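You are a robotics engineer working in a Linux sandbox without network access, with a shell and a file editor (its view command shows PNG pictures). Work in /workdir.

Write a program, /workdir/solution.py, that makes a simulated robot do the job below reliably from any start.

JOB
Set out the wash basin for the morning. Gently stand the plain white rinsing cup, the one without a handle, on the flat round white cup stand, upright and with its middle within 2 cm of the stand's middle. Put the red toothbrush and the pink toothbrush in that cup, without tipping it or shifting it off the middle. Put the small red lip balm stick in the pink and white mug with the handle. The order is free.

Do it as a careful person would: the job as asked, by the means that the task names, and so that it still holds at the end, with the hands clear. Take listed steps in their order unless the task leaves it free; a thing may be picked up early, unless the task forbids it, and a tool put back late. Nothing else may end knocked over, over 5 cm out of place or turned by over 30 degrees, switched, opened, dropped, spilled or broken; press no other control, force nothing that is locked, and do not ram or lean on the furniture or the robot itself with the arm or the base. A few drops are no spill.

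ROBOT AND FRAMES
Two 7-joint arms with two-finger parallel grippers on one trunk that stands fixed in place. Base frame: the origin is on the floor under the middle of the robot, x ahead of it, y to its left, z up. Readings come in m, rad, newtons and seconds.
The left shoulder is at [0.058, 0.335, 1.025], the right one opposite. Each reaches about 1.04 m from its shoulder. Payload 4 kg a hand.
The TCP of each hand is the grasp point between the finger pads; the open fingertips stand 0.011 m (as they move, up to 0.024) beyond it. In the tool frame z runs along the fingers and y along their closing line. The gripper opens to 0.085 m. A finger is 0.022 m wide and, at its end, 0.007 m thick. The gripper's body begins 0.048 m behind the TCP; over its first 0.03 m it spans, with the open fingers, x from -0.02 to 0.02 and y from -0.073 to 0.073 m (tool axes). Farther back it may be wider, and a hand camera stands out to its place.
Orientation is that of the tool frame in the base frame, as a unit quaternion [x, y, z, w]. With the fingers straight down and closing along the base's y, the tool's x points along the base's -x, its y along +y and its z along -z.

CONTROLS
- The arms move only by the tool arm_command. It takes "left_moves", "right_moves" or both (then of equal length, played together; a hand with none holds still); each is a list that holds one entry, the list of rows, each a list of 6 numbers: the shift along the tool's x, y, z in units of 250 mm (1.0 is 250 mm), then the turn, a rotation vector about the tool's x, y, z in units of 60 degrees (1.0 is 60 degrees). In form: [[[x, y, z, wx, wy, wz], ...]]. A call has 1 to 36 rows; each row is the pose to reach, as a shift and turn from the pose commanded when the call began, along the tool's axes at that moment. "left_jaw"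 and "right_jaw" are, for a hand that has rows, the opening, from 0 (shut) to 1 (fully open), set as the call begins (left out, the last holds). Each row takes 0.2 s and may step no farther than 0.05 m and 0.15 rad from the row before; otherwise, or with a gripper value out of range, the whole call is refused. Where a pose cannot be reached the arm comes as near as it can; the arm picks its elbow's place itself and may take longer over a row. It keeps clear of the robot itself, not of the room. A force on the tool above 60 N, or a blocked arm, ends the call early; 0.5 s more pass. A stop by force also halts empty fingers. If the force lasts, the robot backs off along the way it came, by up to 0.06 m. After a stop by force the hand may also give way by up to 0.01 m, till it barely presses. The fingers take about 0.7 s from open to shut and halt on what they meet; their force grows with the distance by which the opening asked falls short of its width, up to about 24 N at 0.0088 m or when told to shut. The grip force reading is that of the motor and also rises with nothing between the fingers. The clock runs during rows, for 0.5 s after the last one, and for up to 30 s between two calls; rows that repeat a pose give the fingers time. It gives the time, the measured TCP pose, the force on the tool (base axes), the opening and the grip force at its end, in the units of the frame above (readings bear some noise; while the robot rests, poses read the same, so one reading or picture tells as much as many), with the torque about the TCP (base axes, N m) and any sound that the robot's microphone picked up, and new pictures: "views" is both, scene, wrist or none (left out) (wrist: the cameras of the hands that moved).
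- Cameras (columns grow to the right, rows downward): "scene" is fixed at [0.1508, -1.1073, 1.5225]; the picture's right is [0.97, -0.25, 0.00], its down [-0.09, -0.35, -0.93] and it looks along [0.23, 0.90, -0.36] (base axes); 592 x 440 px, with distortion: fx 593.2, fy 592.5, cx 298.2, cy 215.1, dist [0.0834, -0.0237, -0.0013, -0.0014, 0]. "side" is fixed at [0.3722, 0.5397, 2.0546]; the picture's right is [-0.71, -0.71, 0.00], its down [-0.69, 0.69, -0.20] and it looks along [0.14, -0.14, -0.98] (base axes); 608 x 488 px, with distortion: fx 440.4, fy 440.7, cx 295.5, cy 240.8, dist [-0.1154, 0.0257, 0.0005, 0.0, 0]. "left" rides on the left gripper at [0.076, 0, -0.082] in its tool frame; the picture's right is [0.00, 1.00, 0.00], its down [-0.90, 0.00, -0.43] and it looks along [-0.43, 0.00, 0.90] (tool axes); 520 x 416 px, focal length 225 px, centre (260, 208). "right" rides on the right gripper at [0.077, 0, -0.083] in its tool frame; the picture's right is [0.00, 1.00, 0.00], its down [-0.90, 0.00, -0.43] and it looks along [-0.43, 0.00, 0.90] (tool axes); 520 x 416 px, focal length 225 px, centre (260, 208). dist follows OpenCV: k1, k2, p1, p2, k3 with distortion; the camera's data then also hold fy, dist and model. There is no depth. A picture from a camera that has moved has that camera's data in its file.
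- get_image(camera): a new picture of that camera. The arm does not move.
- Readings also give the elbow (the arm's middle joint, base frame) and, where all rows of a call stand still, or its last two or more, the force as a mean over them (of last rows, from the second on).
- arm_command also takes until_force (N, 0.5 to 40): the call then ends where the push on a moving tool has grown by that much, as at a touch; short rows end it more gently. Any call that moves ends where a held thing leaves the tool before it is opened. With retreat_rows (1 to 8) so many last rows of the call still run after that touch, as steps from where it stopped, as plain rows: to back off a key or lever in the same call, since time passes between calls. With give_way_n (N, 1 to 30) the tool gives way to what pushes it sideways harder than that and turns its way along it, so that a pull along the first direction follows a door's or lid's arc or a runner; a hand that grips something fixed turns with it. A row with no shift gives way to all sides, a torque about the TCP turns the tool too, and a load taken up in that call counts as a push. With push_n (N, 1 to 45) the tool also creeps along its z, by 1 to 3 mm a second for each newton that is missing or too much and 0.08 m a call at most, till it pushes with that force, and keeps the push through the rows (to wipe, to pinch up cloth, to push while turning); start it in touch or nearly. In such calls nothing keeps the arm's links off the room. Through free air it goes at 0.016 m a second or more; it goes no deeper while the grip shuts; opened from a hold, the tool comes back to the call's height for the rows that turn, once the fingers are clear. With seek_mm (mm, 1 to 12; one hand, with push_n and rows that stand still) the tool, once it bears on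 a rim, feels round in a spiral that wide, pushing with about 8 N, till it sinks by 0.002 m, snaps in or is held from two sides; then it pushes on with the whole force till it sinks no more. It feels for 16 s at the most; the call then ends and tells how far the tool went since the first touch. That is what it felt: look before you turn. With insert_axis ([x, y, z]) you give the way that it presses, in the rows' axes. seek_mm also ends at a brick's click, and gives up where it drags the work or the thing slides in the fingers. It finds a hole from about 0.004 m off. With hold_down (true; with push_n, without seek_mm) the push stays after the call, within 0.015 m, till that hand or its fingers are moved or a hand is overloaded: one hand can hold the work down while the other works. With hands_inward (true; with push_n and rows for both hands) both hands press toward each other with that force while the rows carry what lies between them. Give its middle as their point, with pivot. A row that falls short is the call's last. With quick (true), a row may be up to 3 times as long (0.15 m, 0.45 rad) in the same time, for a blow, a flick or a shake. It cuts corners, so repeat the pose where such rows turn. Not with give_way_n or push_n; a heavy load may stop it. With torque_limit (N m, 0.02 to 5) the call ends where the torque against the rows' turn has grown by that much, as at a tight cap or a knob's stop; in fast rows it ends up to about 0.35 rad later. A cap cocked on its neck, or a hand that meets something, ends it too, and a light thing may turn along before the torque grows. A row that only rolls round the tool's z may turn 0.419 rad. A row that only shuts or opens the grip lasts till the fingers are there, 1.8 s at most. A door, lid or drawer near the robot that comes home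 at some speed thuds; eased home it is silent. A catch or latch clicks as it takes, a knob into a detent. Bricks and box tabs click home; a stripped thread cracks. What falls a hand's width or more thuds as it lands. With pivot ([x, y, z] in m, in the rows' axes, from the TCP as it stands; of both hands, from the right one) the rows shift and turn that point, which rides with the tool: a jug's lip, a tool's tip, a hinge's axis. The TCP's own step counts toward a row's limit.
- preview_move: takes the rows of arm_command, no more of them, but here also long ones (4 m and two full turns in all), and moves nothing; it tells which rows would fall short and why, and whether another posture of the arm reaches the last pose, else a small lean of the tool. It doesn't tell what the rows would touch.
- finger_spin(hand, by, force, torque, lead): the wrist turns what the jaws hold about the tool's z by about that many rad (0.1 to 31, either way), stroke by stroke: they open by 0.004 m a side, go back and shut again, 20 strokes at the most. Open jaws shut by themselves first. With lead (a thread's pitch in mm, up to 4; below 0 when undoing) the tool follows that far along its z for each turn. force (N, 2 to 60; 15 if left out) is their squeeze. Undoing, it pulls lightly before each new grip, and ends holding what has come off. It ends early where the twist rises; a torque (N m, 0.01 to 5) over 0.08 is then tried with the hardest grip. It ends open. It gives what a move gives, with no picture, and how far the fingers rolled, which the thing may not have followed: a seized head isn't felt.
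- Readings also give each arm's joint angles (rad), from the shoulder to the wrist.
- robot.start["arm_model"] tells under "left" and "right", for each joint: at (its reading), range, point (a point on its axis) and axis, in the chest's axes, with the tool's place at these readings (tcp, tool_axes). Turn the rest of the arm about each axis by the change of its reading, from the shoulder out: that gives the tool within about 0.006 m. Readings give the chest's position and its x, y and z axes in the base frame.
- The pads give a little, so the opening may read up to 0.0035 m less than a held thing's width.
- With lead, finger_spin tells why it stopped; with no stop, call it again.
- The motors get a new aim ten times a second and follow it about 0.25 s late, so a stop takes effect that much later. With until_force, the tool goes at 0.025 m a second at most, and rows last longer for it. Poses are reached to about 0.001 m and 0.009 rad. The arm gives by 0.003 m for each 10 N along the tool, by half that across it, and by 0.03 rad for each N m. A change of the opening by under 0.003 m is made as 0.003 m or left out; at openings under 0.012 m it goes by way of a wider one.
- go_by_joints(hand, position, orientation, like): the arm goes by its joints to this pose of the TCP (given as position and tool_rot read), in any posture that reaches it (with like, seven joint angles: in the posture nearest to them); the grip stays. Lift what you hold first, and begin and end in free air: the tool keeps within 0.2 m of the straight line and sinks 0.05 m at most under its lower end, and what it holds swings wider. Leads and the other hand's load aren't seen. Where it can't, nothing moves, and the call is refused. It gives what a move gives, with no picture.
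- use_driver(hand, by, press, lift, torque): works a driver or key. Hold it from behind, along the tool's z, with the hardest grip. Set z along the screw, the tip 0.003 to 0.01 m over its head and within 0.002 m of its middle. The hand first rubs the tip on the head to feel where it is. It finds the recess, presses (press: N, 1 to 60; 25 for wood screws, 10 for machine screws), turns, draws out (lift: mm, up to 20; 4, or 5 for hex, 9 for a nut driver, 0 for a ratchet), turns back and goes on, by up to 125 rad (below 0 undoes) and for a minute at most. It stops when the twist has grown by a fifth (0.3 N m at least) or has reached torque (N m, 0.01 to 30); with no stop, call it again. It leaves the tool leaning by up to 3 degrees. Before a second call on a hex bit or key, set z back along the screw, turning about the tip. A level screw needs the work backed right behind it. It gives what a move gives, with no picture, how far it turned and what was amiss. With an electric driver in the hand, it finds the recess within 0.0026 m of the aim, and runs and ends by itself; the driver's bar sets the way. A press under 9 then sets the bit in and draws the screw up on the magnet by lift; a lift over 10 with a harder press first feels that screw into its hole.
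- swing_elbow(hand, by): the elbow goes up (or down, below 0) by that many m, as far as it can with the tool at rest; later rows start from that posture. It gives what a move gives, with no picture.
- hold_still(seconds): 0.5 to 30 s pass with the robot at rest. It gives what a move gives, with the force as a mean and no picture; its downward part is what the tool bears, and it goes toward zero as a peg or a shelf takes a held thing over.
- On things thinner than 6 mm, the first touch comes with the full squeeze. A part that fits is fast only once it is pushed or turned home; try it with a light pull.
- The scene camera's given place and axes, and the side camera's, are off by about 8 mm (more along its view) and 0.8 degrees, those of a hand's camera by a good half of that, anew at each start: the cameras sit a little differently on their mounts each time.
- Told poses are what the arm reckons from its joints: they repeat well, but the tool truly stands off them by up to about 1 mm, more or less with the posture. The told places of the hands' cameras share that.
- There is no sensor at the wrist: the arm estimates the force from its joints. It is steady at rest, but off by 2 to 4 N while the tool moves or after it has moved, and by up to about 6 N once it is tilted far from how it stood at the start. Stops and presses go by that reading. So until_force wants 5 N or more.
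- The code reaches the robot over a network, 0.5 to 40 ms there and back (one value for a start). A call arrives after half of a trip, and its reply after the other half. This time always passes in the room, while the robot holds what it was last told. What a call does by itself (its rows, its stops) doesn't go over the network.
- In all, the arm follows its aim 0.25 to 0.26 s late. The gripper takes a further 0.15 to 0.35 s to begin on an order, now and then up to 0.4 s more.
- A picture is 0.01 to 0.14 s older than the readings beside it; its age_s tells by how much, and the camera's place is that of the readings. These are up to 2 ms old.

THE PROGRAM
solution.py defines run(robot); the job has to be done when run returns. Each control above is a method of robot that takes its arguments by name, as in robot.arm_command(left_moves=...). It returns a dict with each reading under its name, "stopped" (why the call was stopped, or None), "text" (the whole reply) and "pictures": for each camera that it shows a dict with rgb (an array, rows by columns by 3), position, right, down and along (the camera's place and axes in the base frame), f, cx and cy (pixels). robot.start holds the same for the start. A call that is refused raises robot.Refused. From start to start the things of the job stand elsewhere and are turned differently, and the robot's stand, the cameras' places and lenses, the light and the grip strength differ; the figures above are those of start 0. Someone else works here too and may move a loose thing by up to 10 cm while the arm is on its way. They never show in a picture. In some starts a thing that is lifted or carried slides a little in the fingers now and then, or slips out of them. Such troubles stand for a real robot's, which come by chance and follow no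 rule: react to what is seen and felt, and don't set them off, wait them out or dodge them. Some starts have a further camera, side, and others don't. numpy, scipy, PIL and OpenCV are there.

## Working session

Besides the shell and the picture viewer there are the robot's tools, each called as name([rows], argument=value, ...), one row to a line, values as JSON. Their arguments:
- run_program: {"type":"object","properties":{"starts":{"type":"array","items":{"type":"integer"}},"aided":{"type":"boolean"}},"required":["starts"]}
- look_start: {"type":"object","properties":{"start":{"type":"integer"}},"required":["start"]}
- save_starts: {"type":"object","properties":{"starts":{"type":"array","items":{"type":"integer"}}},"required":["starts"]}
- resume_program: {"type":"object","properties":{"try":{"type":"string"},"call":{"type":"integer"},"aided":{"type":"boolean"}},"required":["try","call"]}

Start 0 reads:
clock: 0.0
left_position: [0.3532, 0.4135, 1.1737]
left_tool_rot: [0.002, 1.0, -0.001, 0.002]
left_force: [0.0, 0.0, 0.0]
left_moment: [0.0, 0.0, 0.0]
left_grip_width: 0.0853
left_gripper_force: 0.1
left_joint angles: [-0.372, -0.017, -0.086, 1.468, -0.003, 1.688, -2.852]
left_elbow: [0.0508, 0.332, 1.445]
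right_position: [0.396, -0.4277, 1.1126]
right_tool_rot: [0.0, 1.0, 0.0, 0.0]
right_force: [0.0, 0.0, 0.0]
right_moment: [0.0, 0.0, 0.0]
right_grip_width: 0.0853
right_gripper_force: 0.0
right_joint angles: [0.424, 0.091, 0.796, 1.574, -0.065, 1.504, -2.768]
right_elbow: [0.1021, -0.319, 1.4431]
chest position: [-0.0002, 0.0, 1.0249]
chest axes: [[1.0, 0.0, 0.0], [0.0, 1.0, 0.0], [0.0, 0.0, 1.0]]
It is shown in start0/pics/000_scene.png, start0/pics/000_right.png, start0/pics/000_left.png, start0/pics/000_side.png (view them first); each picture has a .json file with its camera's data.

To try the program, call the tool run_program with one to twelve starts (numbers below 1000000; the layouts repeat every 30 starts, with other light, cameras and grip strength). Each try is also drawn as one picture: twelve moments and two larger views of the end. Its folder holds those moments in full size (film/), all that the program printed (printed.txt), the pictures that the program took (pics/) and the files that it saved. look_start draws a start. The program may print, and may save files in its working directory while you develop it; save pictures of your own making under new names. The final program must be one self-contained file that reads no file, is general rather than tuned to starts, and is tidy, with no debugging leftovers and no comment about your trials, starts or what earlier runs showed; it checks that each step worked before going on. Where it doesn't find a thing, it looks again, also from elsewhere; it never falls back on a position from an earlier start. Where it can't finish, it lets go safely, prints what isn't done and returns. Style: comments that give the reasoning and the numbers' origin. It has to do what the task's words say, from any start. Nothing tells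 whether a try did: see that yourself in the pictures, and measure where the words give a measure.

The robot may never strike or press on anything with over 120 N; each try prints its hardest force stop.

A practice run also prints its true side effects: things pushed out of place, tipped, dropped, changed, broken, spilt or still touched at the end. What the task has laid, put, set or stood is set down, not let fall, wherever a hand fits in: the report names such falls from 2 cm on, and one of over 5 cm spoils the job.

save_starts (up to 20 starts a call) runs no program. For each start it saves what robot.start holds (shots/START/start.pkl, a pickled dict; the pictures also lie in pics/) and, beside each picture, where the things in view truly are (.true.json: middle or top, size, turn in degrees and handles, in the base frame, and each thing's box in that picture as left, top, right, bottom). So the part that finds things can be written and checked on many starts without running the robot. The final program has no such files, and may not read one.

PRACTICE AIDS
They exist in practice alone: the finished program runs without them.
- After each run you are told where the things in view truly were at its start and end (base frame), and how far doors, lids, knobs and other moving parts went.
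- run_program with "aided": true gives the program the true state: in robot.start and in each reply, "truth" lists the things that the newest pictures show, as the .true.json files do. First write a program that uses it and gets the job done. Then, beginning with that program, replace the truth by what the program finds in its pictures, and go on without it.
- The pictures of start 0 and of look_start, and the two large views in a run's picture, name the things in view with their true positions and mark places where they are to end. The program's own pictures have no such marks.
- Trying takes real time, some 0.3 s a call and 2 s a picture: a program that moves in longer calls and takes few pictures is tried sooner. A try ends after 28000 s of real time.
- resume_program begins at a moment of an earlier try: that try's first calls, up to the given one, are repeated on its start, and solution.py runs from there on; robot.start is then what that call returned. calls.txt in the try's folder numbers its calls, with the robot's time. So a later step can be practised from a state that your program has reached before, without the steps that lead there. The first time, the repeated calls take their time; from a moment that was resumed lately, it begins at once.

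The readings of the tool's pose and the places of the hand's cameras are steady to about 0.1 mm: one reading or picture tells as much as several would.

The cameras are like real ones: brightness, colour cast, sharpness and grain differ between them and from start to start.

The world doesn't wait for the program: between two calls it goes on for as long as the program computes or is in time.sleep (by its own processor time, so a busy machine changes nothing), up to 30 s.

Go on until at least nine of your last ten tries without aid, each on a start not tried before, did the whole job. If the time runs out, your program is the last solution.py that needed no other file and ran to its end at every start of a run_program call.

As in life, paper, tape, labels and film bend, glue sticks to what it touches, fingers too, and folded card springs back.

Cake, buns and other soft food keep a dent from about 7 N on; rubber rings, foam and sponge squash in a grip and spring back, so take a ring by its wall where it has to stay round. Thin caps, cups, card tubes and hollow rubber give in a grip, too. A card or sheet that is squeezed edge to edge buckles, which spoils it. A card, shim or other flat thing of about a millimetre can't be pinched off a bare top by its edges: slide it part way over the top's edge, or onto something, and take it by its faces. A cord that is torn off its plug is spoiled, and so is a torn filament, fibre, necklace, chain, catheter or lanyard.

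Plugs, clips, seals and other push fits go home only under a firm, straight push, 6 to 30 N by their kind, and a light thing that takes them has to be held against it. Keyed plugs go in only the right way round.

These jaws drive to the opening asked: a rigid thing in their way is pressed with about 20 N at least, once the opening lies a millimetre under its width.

```bash
cd /workdir; ls -laR . | head -60; cat start0/pics/*.json; nproc; free -g; python3 -c "import numpy, scipy, cv2, PIL; print(numpy.__version__, scipy.__version__, cv2.__version__, PIL.__version__)"; python3 --version; pip list 2>/dev/null
```

```text
.:
total 16
drwxr-xr-x  4 agent agent 4096 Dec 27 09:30 .
drwxr-xr-x 22 root  root  4096 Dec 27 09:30 ..
drwxr-xr-x  2 agent agent 4096 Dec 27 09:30 pics
drwxr-xr-x  3 agent agent 4096 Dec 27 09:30 start0

./pics:
total 8
drwxr-xr-x 2 agent agent 4096 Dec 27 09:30 .
drwxr-xr-x 4 agent agent 4096 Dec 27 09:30 ..

./start0:
total 12
drwxr-xr-x 3 agent agent 4096 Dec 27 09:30 .
drwxr-xr-x 4 agent agent 4096 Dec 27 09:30 ..
drwxr-xr-x 2 agent agent 4096 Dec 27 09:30 pics

./start0/pics:
total 1400
drwxr-xr-x 2 agent agent   4096 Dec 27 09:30 .
drwxr-xr-x 3 agent agent   4096 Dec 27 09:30 ..
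-rw-r--r-- 1 agent agent    196 Jan  1  1970 000_left.json
-rw-r--r-- 1 agent agent 313104 Jan  1  1970 000_left.png
-rw-r--r-- 1 agent agent    198 Jan  1  1970 000_right.json
-rw-r--r-- 1 agent agent 320019 Jan  1  1970 000_right.png
-rw-r--r-- 1 agent agent    277 Jan  1  1970 000_scene.json
-rw-r--r-- 1 agent agent 379393 Jan  1  1970 000_scene.png
-rw-r--r-- 1 agent agent    273 Jan  1  1970 000_side.json
-rw-r--r-- 1 agent agent 385409 Jan  1  1970 000_side.png
{"position": [0.2762, 0.4137, 1.2562], "right": [0.0041, 1.0, -0.0008], "down": [0.9012, -0.0034, 0.4334], "along": [0.4334, -0.0024, -0.9012], "f": 225.1, "cx": 260.0, "cy": 208.0, "age_s": 0.04}{"position": [0.3185, -0.4275, 1.1956], "right": [0.0016, 1.0, -0.0001], "down": [0.9028, -0.0013, 0.4301], "along": [0.4301, -0.0007, -0.9028], "f": 225.1, "cx": 260.0, "cy": 208.0, "age_s": 0.038}{"position": [0.1508, -1.1073, 1.5225], "right": [0.9683, -0.2499, 0.0], "down": [-0.0898, -0.348, -0.9332], "along": [0.2332, 0.9036, -0.3594], "f": 593.2, "cx": 298.2, "cy": 215.1, "fy": 592.5, "dist": [0.0834, -0.0237, -0.0013, -0.0014, 0], "model": "radial", "age_s": 0.09}{"position": [0.3722, 0.5397, 2.0546], "right": [-0.7087, -0.7055, 0.0], "down": [-0.691, 0.6941, -0.2016], "along": [0.1422, -0.1429, -0.9795], "f": 440.4, "cx": 295.5, "cy": 240.8, "fy": 440.7, "dist": [-0.1154, 0.0257, 0.0005, 0.0, 0], "model": "radial", "age_s": 0.089}2
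               total        used        free      shared  buff/cache   available
Mem:               3           0           3           0           0           3
Swap:              0           0           0
2.3.5 1.16.1 4.12.0 12.3.0
Python 3.13.15
```

View /workdir/start0/pics/000_scene.png

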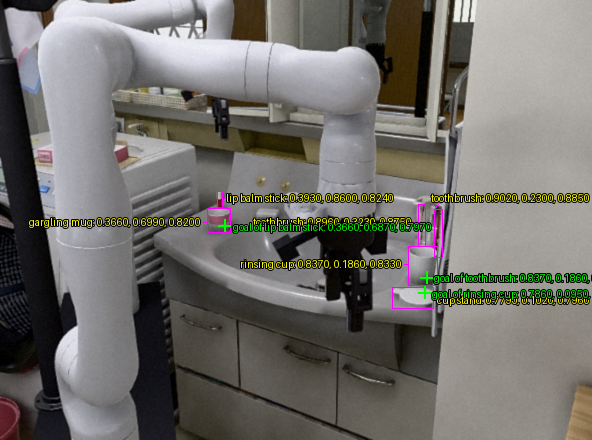

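View /workdir/start0/pics/000_side.png

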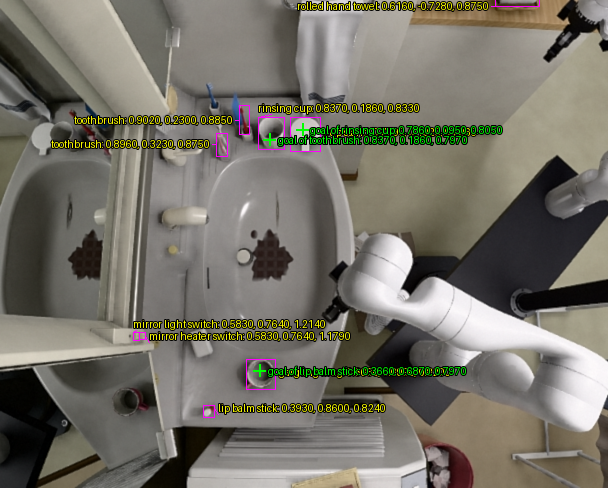

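View /workdir/start0/pics/000_left.png

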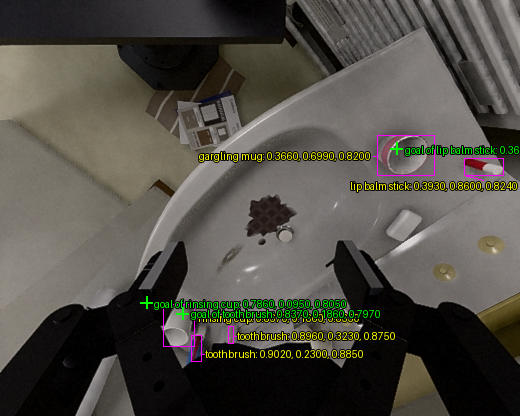

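View /workdir/start0/pics/000_right.png

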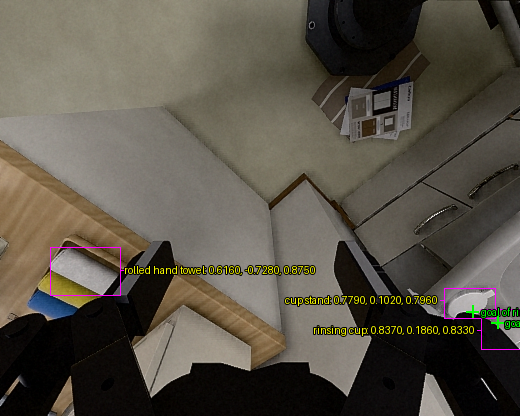

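save_starts(starts=[0,1,2,3,4,5,6,7,8,9,10,11,12,13,14,15,16,17,18,19])

```text
shots/0: start.pkl, pics/000_scene.true.json, pics/000_right.true.json, pics/000_left.true.json, pics/000_side.true.json
shots/1: start.pkl, pics/000_scene.true.json, pics/000_right.true.json, pics/000_left.true.json, pics/000_side.true.json
shots/2: start.pkl, pics/000_scene.true.json, pics/000_right.true.json, pics/000_left.true.json, pics/000_side.true.json
shots/3: start.pkl, pics/000_scene.true.json, pics/000_right.true.json, pics/000_left.true.json, pics/000_side.true.json
shots/4: start.pkl, pics/000_scene.true.json, pics/000_right.true.json, pics/000_left.true.json, pics/000_side.true.json
shots/5: start.pkl, pics/000_scene.true.json, pics/000_right.true.json, pics/000_left.true.json, pics/000_side.true.json
shots/6: start.pkl, pics/000_scene.true.json, pics/000_right.true.json, pics/000_left.true.json, pics/000_side.true.json
shots/7: start.pkl, pics/000_scene.true.json, pics/000_right.true.json, pics/000_left.true.json, pics/000_side.true.json
shots/8: start.pkl, pics/000_scene.true.json, pics/000_right.true.json, pics/000_left.true.json, pics/000_side.true.json
shots/9: start.pkl, pics/000_scene.true.json, pics/000_right.true.json, pics/000_left.true.json, pics/000_side.true.json
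shots/10: start.pkl, pics/000_scene.true.json, pics/000_right.true.json, pics/000_left.true.json, pics/000_side.true.json
shots/11: start.pkl, pics/000_scene.true.json, pics/000_right.true.json, pics/000_left.true.json, pics/000_side.true.json
shots/12: start.pkl, pics/000_scene.true.json, pics/000_right.true.json, pics/000_left.true.json, pics/000_side.true.json
shots/13: start.pkl, pics/000_scene.true.json, pics/000_right.true.json, pics/000_left.true.json, pics/000_side.true.json
shots/14: start.pkl, pics/000_scene.true.json, pics/000_right.true.json, pics/000_left.true.json, pics/000_side.true.json
shots/15: start.pkl, pics/000_scene.true.json, pics/000_right.true.json, pics/000_left.true.json, pics/000_side.true.json
shots/16: start.pkl, pics/000_scene.true.json, pics/000_right.true.json, pics/000_left.true.json, pics/000_side.true.json
shots/17: start.pkl, pics/000_scene.true.json, pics/000_right.true.json, pics/000_left.true.json, pics/000_side.true.json
shots/18: start.pkl, pics/000_scene.true.json, pics/000_right.true.json, pics/000_left.true.json, pics/000_side.true.json
shots/19: start.pkl, pics/000_scene.true.json, pics/000_right.true.json, pics/000_left.true.json, pics/000_side.true.json
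```

```bash
cd /workdir; ls -la shots/0 shots/0/pics; cat shots/0/pics/*.true.json; python3 -c "
import pickle
d=pickle.load(open('shots/0/start.pkl','rb'))
for k,v in d.items():
    if k=='pictures':
        for c,p in v.items(): print(c,{a:(b if a!='rgb' else b.shape) for a,b in p.items()})
    else: print(k,':',v)
"
```

```text
shots/0:
total 2920
drwxr-xr-x  3 agent agent    4096 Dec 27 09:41 .
drwxr-xr-x 22 agent agent    4096 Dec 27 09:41 ..
drwxr-xr-x  2 agent agent    4096 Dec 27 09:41 pics
-rw-r--r--  1 agent agent 2974732 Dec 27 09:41 start.pkl

shots/0/pics:
total 1420
drwxr-xr-x 2 agent agent   4096 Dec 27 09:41 .
drwxr-xr-x 3 agent agent   4096 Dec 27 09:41 ..
-rw-r--r-- 1 agent agent    196 Jan  1  1970 000_left.json
-rw-r--r-- 1 agent agent 312792 Jan  1  1970 000_left.png
-rw-r--r-- 1 agent agent   1613 Jan  1  1970 000_left.true.json
-rw-r--r-- 1 agent agent    198 Jan  1  1970 000_right.json
-rw-r--r-- 1 agent agent 332173 Jan  1  1970 000_right.png
-rw-r--r-- 1 agent agent   1554 Jan  1  1970 000_right.true.json
-rw-r--r-- 1 agent agent    277 Jan  1  1970 000_scene.json
-rw-r--r-- 1 agent agent 380929 Jan  1  1970 000_scene.png
-rw-r--r-- 1 agent agent   1642 Jan  1  1970 000_scene.true.json
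-rw-r--r-- 1 agent agent    273 Jan  1  1970 000_side.json
-rw-r--r-- 1 agent agent 376069 Jan  1  1970 000_side.png
-rw-r--r-- 1 agent agent   1727 Jan  1  1970 000_side.true.json
{"time_s": 0.0, "things": [{"name": "rinsing cup", "centre": [0.837, 0.186, 0.833], "size": [0.074, 0.07, 0.085], "yaw": 52.0, "tilt": 0, "foot_top_z": [0.79, 0.875], "box": [163, 304, 194, 346]}, {"name": "cup stand", "centre": [0.779, 0.102, 0.796], "size": [0.113, 0.094, 0.012], "yaw": -45.0, "tilt": 0, "foot_top_z": [0.79, 0.802]}, {"name": "toothbrush", "centre": [0.902, 0.23, 0.885], "size": [0.01, 0.017, 0.175], "yaw": 55.0, "tilt": 0, "foot_top_z": [0.798, 0.973], "box": [191, 335, 201, 361]}, {"name": "toothbrush", "centre": [0.896, 0.323, 0.875], "size": [0.01, 0.017, 0.155], "yaw": -45.0, "tilt": 0, "foot_top_z": [0.798, 0.953], "box": [228, 326, 233, 343]}, {"name": "lip balm stick", "centre": [0.393, 0.86, 0.824], "size": [0.017, 0.017, 0.068], "yaw": -59.0, "tilt": 0, "foot_top_z": [0.79, 0.858], "box": [464, 158, 503, 175]}, {"name": "gargling mug", "centre": [0.366, 0.699, 0.82], "size": [0.095, 0.07, 0.06], "yaw": 92.0, "tilt": 0, "foot_top_z": [0.79, 0.85], "box": [377, 135, 434, 175]}, {"name": "mirror heater switch", "centre": [0.583, 0.764, 1.179], "handles": [[0.58, 0.761, 1.186]], "moves": "turns", "axis": [-0.71, 0.71, 0.0], "pivot": [0.585, 0.767, 1.18], "now": -10.0, "shut_open": [-10.0, 10.0]}, {"name": "mirror light switch", "centre": [0.583, 0.764, 1.214], "handles": [[0.58, 0.761, 1.221]], "moves": "turns", "axis": [-0.71, 0.71, 0.0], "pivot": [0.585, 0.767, 1.215], "now": -10.0, "shut_open": [-10.0, 10.0]}, {"name": "rolled hand towel", "centre": [0.616, -0.728, 0.875], "size": [0.042, 0.125, 0.041], "yaw": -41.0, "tilt": 0, "foot_top_z": [0.854, 0.895]}]}{"time_s":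 0.0, "things": [{"name": "rinsing cup", "centre": [0.837, 0.186, 0.833], "size": [0.074, 0.07, 0.085], "yaw": 52.0, "tilt": 0, "foot_top_z": [0.79, 0.875], "box": [481, 309, 520, 349]}, {"name": "cup stand", "centre": [0.779, 0.102, 0.796], "size": [0.113, 0.094, 0.012], "yaw": -45.0, "tilt": 0, "foot_top_z": [0.79, 0.802], "box": [444, 288, 495, 318]}, {"name": "toothbrush", "centre": [0.902, 0.23, 0.885], "size": [0.01, 0.017, 0.175], "yaw": 55.0, "tilt": 0, "foot_top_z": [0.798, 0.973]}, {"name": "toothbrush", "centre": [0.896, 0.323, 0.875], "size": [0.01, 0.017, 0.155], "yaw": -45.0, "tilt": 0, "foot_top_z": [0.798, 0.953]}, {"name": "lip balm stick", "centre": [0.393, 0.86, 0.824], "size": [0.017, 0.017, 0.068], "yaw": -59.0, "tilt": 0, "foot_top_z": [0.79, 0.858]}, {"name": "gargling mug", "centre": [0.366, 0.699, 0.82], "size": [0.095, 0.07, 0.06], "yaw": 92.0, "tilt": 0, "foot_top_z": [0.79, 0.85]}, {"name": "mirror heater switch", "centre": [0.583, 0.764, 1.179], "handles": [[0.58, 0.761, 1.186]], "moves": "turns", "axis": [-0.71, 0.71, 0.0], "pivot": [0.585, 0.767, 1.18], "now": -10.0, "shut_open": [-10.0, 10.0]}, {"name": "mirror light switch", "centre": [0.583, 0.764, 1.214], "handles": [[0.58, 0.761, 1.221]], "moves": "turns", "axis": [-0.71, 0.71, 0.0], "pivot": [0.585, 0.767, 1.215], "now": -10.0, "shut_open": [-10.0, 10.0]}, {"name": "rolled hand towel", "centre": [0.616, -0.728, 0.875], "size": [0.042, 0.125, 0.041], "yaw": -41.0, "tilt": 0, "foot_top_z": [0.854, 0.895], "box": [50, 247, 120, 295]}]}{"time_s": 0.0, "things": [{"name": "rinsing cup", "centre": [0.837, 0.186, 0.833], "size": [0.074, 0.07, 0.085], "yaw": 52.0, "tilt": 0, "foot_top_z": [0.79, 0.875], "box": [408, 246, 437, 285]}, {"name": "cup stand", "centre": [0.779, 0.102, 0.796], "size":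 [0.113, 0.094, 0.012], "yaw": -45.0, "tilt": 0, "foot_top_z": [0.79, 0.802], "box": [392, 287, 433, 308]}, {"name": "toothbrush", "centre": [0.902, 0.23, 0.885], "size": [0.01, 0.017, 0.175], "yaw": 55.0, "tilt": 0, "foot_top_z": [0.798, 0.973], "box": [434, 209, 442, 257]}, {"name": "toothbrush", "centre": [0.896, 0.323, 0.875], "size": [0.01, 0.017, 0.155], "yaw": -45.0, "tilt": 0, "foot_top_z": [0.798, 0.953], "box": [418, 204, 425, 246]}, {"name": "lip balm stick", "centre": [0.393, 0.86, 0.824], "size": [0.017, 0.017, 0.068], "yaw": -59.0, "tilt": 0, "foot_top_z": [0.79, 0.858], "box": [217, 191, 222, 208]}, {"name": "gargling mug", "centre": [0.366, 0.699, 0.82], "size": [0.095, 0.07, 0.06], "yaw": 92.0, "tilt": 0, "foot_top_z": [0.79, 0.85], "box": [207, 208, 230, 232]}, {"name": "mirror heater switch", "centre": [0.583, 0.764, 1.179], "handles": [[0.58, 0.761, 1.186]], "moves": "turns", "axis": [-0.71, 0.71, 0.0], "pivot": [0.585, 0.767, 1.18], "now": -10.0, "shut_open": [-10.0, 10.0]}, {"name": "mirror light switch", "centre": [0.583, 0.764, 1.214], "handles": [[0.58, 0.761, 1.221]], "moves": "turns", "axis": [-0.71, 0.71, 0.0], "pivot": [0.585, 0.767, 1.215], "now": -10.0, "shut_open": [-10.0, 10.0]}, {"name": "rolled hand towel", "centre": [0.616, -0.728, 0.875], "size": [0.042, 0.125, 0.041], "yaw": -41.0, "tilt": 0, "foot_top_z": [0.854, 0.895]}]}{"time_s": 0.0, "things": [{"name": "rinsing cup", "centre": [0.837, 0.186, 0.833], "size": [0.074, 0.07, 0.085], "yaw": 52.0, "tilt": 0, "foot_top_z": [0.79, 0.875], "box": [258, 117, 284, 149]}, {"name": "cup stand", "centre": [0.779, 0.102, 0.796], "size": [0.113, 0.094, 0.012], "yaw": -45.0, "tilt": 0, "foot_top_z": [0.79, 0.802], "box": [290, 117, 320, 151]}, {"name": "toothbrush", "centre": [0.902, 0.23, 0.885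], "size": [0.01, 0.017, 0.175], "yaw": 55.0, "tilt": 0, "foot_top_z": [0.798, 0.973], "box": [239, 105, 249, 134]}, {"name": "toothbrush", "centre": [0.896, 0.323, 0.875], "size": [0.01, 0.017, 0.155], "yaw": -45.0, "tilt": 0, "foot_top_z": [0.798, 0.953], "box": [216, 133, 227, 156]}, {"name": "lip balm stick", "centre": [0.393, 0.86, 0.824], "size": [0.017, 0.017, 0.068], "yaw": -59.0, "tilt": 0, "foot_top_z": [0.79, 0.858], "box": [203, 405, 214, 417]}, {"name": "gargling mug", "centre": [0.366, 0.699, 0.82], "size": [0.095, 0.07, 0.06], "yaw": 92.0, "tilt": 0, "foot_top_z": [0.79, 0.85], "box": [246, 359, 275, 389]}, {"name": "mirror heater switch", "centre": [0.583, 0.764, 1.179], "handles": [[0.58, 0.761, 1.186]], "moves": "turns", "axis": [-0.71, 0.71, 0.0], "pivot": [0.585, 0.767, 1.18], "now": -10.0, "shut_open": [-10.0, 10.0], "box": [139, 332, 145, 339]}, {"name": "mirror light switch", "centre": [0.583, 0.764, 1.214], "handles": [[0.58, 0.761, 1.221]], "moves": "turns", "axis": [-0.71, 0.71, 0.0], "pivot": [0.585, 0.767, 1.215], "now": -10.0, "shut_open": [-10.0, 10.0], "box": [133, 332, 139, 340]}, {"name": "rolled hand towel", "centre": [0.616, -0.728, 0.875], "size": [0.042, 0.125, 0.041], "yaw": -41.0, "tilt": 0, "foot_top_z": [0.854, 0.895], "box": [495, -13, 539, 6]}]}stopped : None
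text : clock: 0.0
left_position: [0.3532, 0.4135, 1.1737]
left_tool_rot: [0.002, 1.0, -0.001, 0.002]
left_force: [0.0, 0.0, 0.0]
left_moment: [0.0, 0.0, 0.0]
left_grip_width: 0.0853
left_gripper_force: 0.1
left_joint angles: [-0.372, -0.017, -0.086, 1.468, -0.003, 1.688, -2.852]
left_elbow: [0.0508, 0.332, 1.445]
right_position: [0.396, -0.4277, 1.1126]
right_tool_rot: [0.0, 1.0, 0.0, 0.0]
right_force: [0.0, 0.0, 0.0]
right_moment: [0.0, 0.0, 0.0]
right_grip_width: 0.0853
right_gripper_force: 0.0
right_joint angles: [0.424, 0.091, 0.796, 1.574, -0.065, 1.504, -2.768]
right_elbow: [0.1021, -0.319, 1.4431]
chest position: [-0.0002, 0.0, 1.0249]
chest axes: [[1.0, 0.0, 0.0], [0.0, 1.0, 0.0], [0.0, 0.0, 1.0]]
clock : 0.0
left_position : [0.3532, 0.4135, 1.1737]
left_tool_rot : [0.002, 1.0, -0.001, 0.002]
left_force : [0.0, 0.0, 0.0]
left_moment : [0.0, 0.0, 0.0]
left_grip_width : 0.0853
left_gripper_force : 0.1
left_joint angles : [-0.372, -0.017, -0.086, 1.468, -0.003, 1.688, -2.852]
left_elbow : [0.0508, 0.332, 1.445]
right_position : [0.396, -0.4277, 1.1126]
right_tool_rot : [0.0, 1.0, 0.0, 0.0]
right_force : [0.0, 0.0, 0.0]
right_moment : [0.0, 0.0, 0.0]
right_grip_width : 0.0853
right_gripper_force : 0.0
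right_joint angles : [0.424, 0.091, 0.796, 1.574, -0.065, 1.504, -2.768]
right_elbow : [0.1021, -0.319, 1.4431]
chest position : [-0.0002, 0.0, 1.0249]
chest axes : [[1.0, 0.0, 0.0], [0.0, 1.0, 0.0], [0.0, 0.0, 1.0]]
scene {'position': array([ 0.1508, -1.1073,  1.5225]), 'right': array([ 0.9683, -0.2499,  0.    ]), 'down': array([-0.0898, -0.348 , -0.9332]), 'along': array([ 0.2332,  0.9036, -0.3594]), 'f': 593.2, 'cx': 298.2, 'cy': 215.1, 'fy': 592.5, 'dist': array([ 0.0834, -0.0237, -0.0013, -0.0014,  0.    ]), 'model': 'radial', 'age_s': 0.09, 'rgb': (440, 592, 3)}
right {'position': array([ 0.3185, -0.4275,  1.1956]), 'right': array([ 1.6e-03,  1.0e+00, -1.0e-04]), 'down': array([ 0.9028, -0.0013,  0.4301]), 'along': array([ 4.301e-01, -7.000e-04, -9.028e-01]), 'f': 225.1, 'cx': 260.0, 'cy': 208.0, 'age_s': 0.038, 'rgb': (416, 520, 3)}
left {'position': array([0.2762, 0.4137, 1.2562]), 'right': array([ 4.1e-03,  1.0e+00, -8.0e-04]), 'down': array([ 0.9012, -0.0034,  0.4334]), 'along': array([ 0.4334, -0.0024, -0.9012]), 'f': 225.1, 'cx': 260.0, 'cy': 208.0, 'age_s': 0.04, 'rgb': (416, 520, 3)}
side {'position': array([0.3722, 0.5397, 2.0546]), 'right': array([-0.7087, -0.7055,  0.    ]), 'down': array([-0.691 ,  0.6941, -0.2016]), 'along': array([ 0.1422, -0.1429, -0.9795]), 'f': 440.4, 'cx': 295.5, 'cy': 240.8, 'fy': 440.7, 'dist': array([-0.1154,  0.0257,  0.0005,  0.    ,  0.    ]), 'model': 'radial', 'age_s': 0.089, 'rgb': (488, 608, 3)}
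arm_model : {'left': {'at': [-0.37123, -0.01693, -0.085, 1.46747, -0.00367, 1.68826, -2.85239], 'range': [[-3.05433, 3.05433], [-2.19911, 2.19911], [-3.05433, 3.05433], [0.03491, 2.53073], [-3.05433, 3.05433], [-2.04204, 2.04204], [-3.05433, 3.05433]], 'point': [[0.06, 0.33, -0.1284], [0.0581, 0.335, 0.0], [0.0524, 0.3397, 0.2104], [0.0509, 0.3323, 0.4207], [0.2512, 0.3845, 0.4457], [0.3522, 0.4141, 0.4583], [0.3528, 0.4137, 0.2909]], 'axis': [[0.0, 0.0, -1.0], [-0.3628, 0.9319, 0.0], [-0.0158, -0.0061, 0.9999], [-0.2824, 0.9593, 0.0014], [0.9524, 0.2802, 0.1198], [-0.282, 0.9594, -0.0022], [0.0032, -0.0013, -1.0]], 'slides': [False, False, False, False, False, False, False], 'tcp': [0.3532, 0.4135, 0.1488], 'tool_axes': [[-1.0, 0.0033, -0.0032], [0.0034, 1.0, -0.0013], [0.0032, -0.0013, -1.0]]}, 'right': {'at': [0.42412, 0.09006, 0.79622, 1.57411, -0.06423, 1.50482, -2.76809], 'range': [[-3.05433, 3.05433], [-2.19911, 2.19911], [-3.05433, 3.05433], [0.03491, 2.53073], [-3.05433, 3.05433], [-2.04204, 2.04204], [-3.05433, 3.05433]], 'point': [[0.06, -0.33, -0.1284], [0.0622, -0.3349, 0.0], [0.0821, -0.3329, 0.2095], [0.1017, -0.3192, 0.4186], [0.2975, -0.3893, 0.4044], [0.396, -0.4278, 0.3974], [0.396, -0.4277, 0.2299]], 'axis': [[0.0, 0.0, 1.0], [-0.4115, 0.9114, 0.0], [-0.082, -0.037, -0.9959], [0.3609, 0.9304, -0.0643], [-0.9287, 0.3649, 0.0663], [0.3657, 0.9308, -0.0003], [0.0005, 0.0002, 1.0]], 'slides': [False, False, False, False, False, False, False], 'tcp': [0.3959, -0.4277, 0.0879], 'tool_axes': [[-1.0, 0.0008, 0.0005], [0.0008, 1.0, -0.0002], [-0.0005, -0.0002, -1.0]]}}
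```

save_starts(starts=[20,21,22,23,24,25,26,27,28,29,30,31,60])

```text
shots/20: start.pkl, pics/000_scene.true.json, pics/000_right.true.json, pics/000_left.true.json, pics/000_side.true.json
shots/21: start.pkl, pics/000_scene.true.json, pics/000_right.true.json, pics/000_left.true.json, pics/000_side.true.json
shots/22: start.pkl, pics/000_scene.true.json, pics/000_right.true.json, pics/000_left.true.json, pics/000_side.true.json
shots/23: start.pkl, pics/000_scene.true.json, pics/000_right.true.json, pics/000_left.true.json, pics/000_side.true.json
shots/24: start.pkl, pics/000_scene.true.json, pics/000_right.true.json, pics/000_left.true.json, pics/000_side.true.json
shots/25: start.pkl, pics/000_scene.true.json, pics/000_right.true.json, pics/000_left.true.json, pics/000_side.true.json
shots/26: start.pkl, pics/000_scene.true.json, pics/000_right.true.json, pics/000_left.true.json, pics/000_side.true.json
shots/27: start.pkl, pics/000_scene.true.json, pics/000_right.true.json, pics/000_left.true.json, pics/000_side.true.json
shots/28: start.pkl, pics/000_scene.true.json, pics/000_right.true.json, pics/000_left.true.json, pics/000_side.true.json
shots/29: start.pkl, pics/000_scene.true.json, pics/000_right.true.json, pics/000_left.true.json, pics/000_side.true.json
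shots/30: start.pkl, pics/000_scene.true.json, pics/000_right.true.json, pics/000_left.true.json, pics/000_side.true.json
shots/31: start.pkl, pics/000_scene.true.json, pics/000_right.true.json, pics/000_left.true.json, pics/000_side.true.json
shots/60: start.pkl, pics/000_scene.true.json, pics/000_right.true.json, pics/000_left.true.json, pics/000_side.true.json
```

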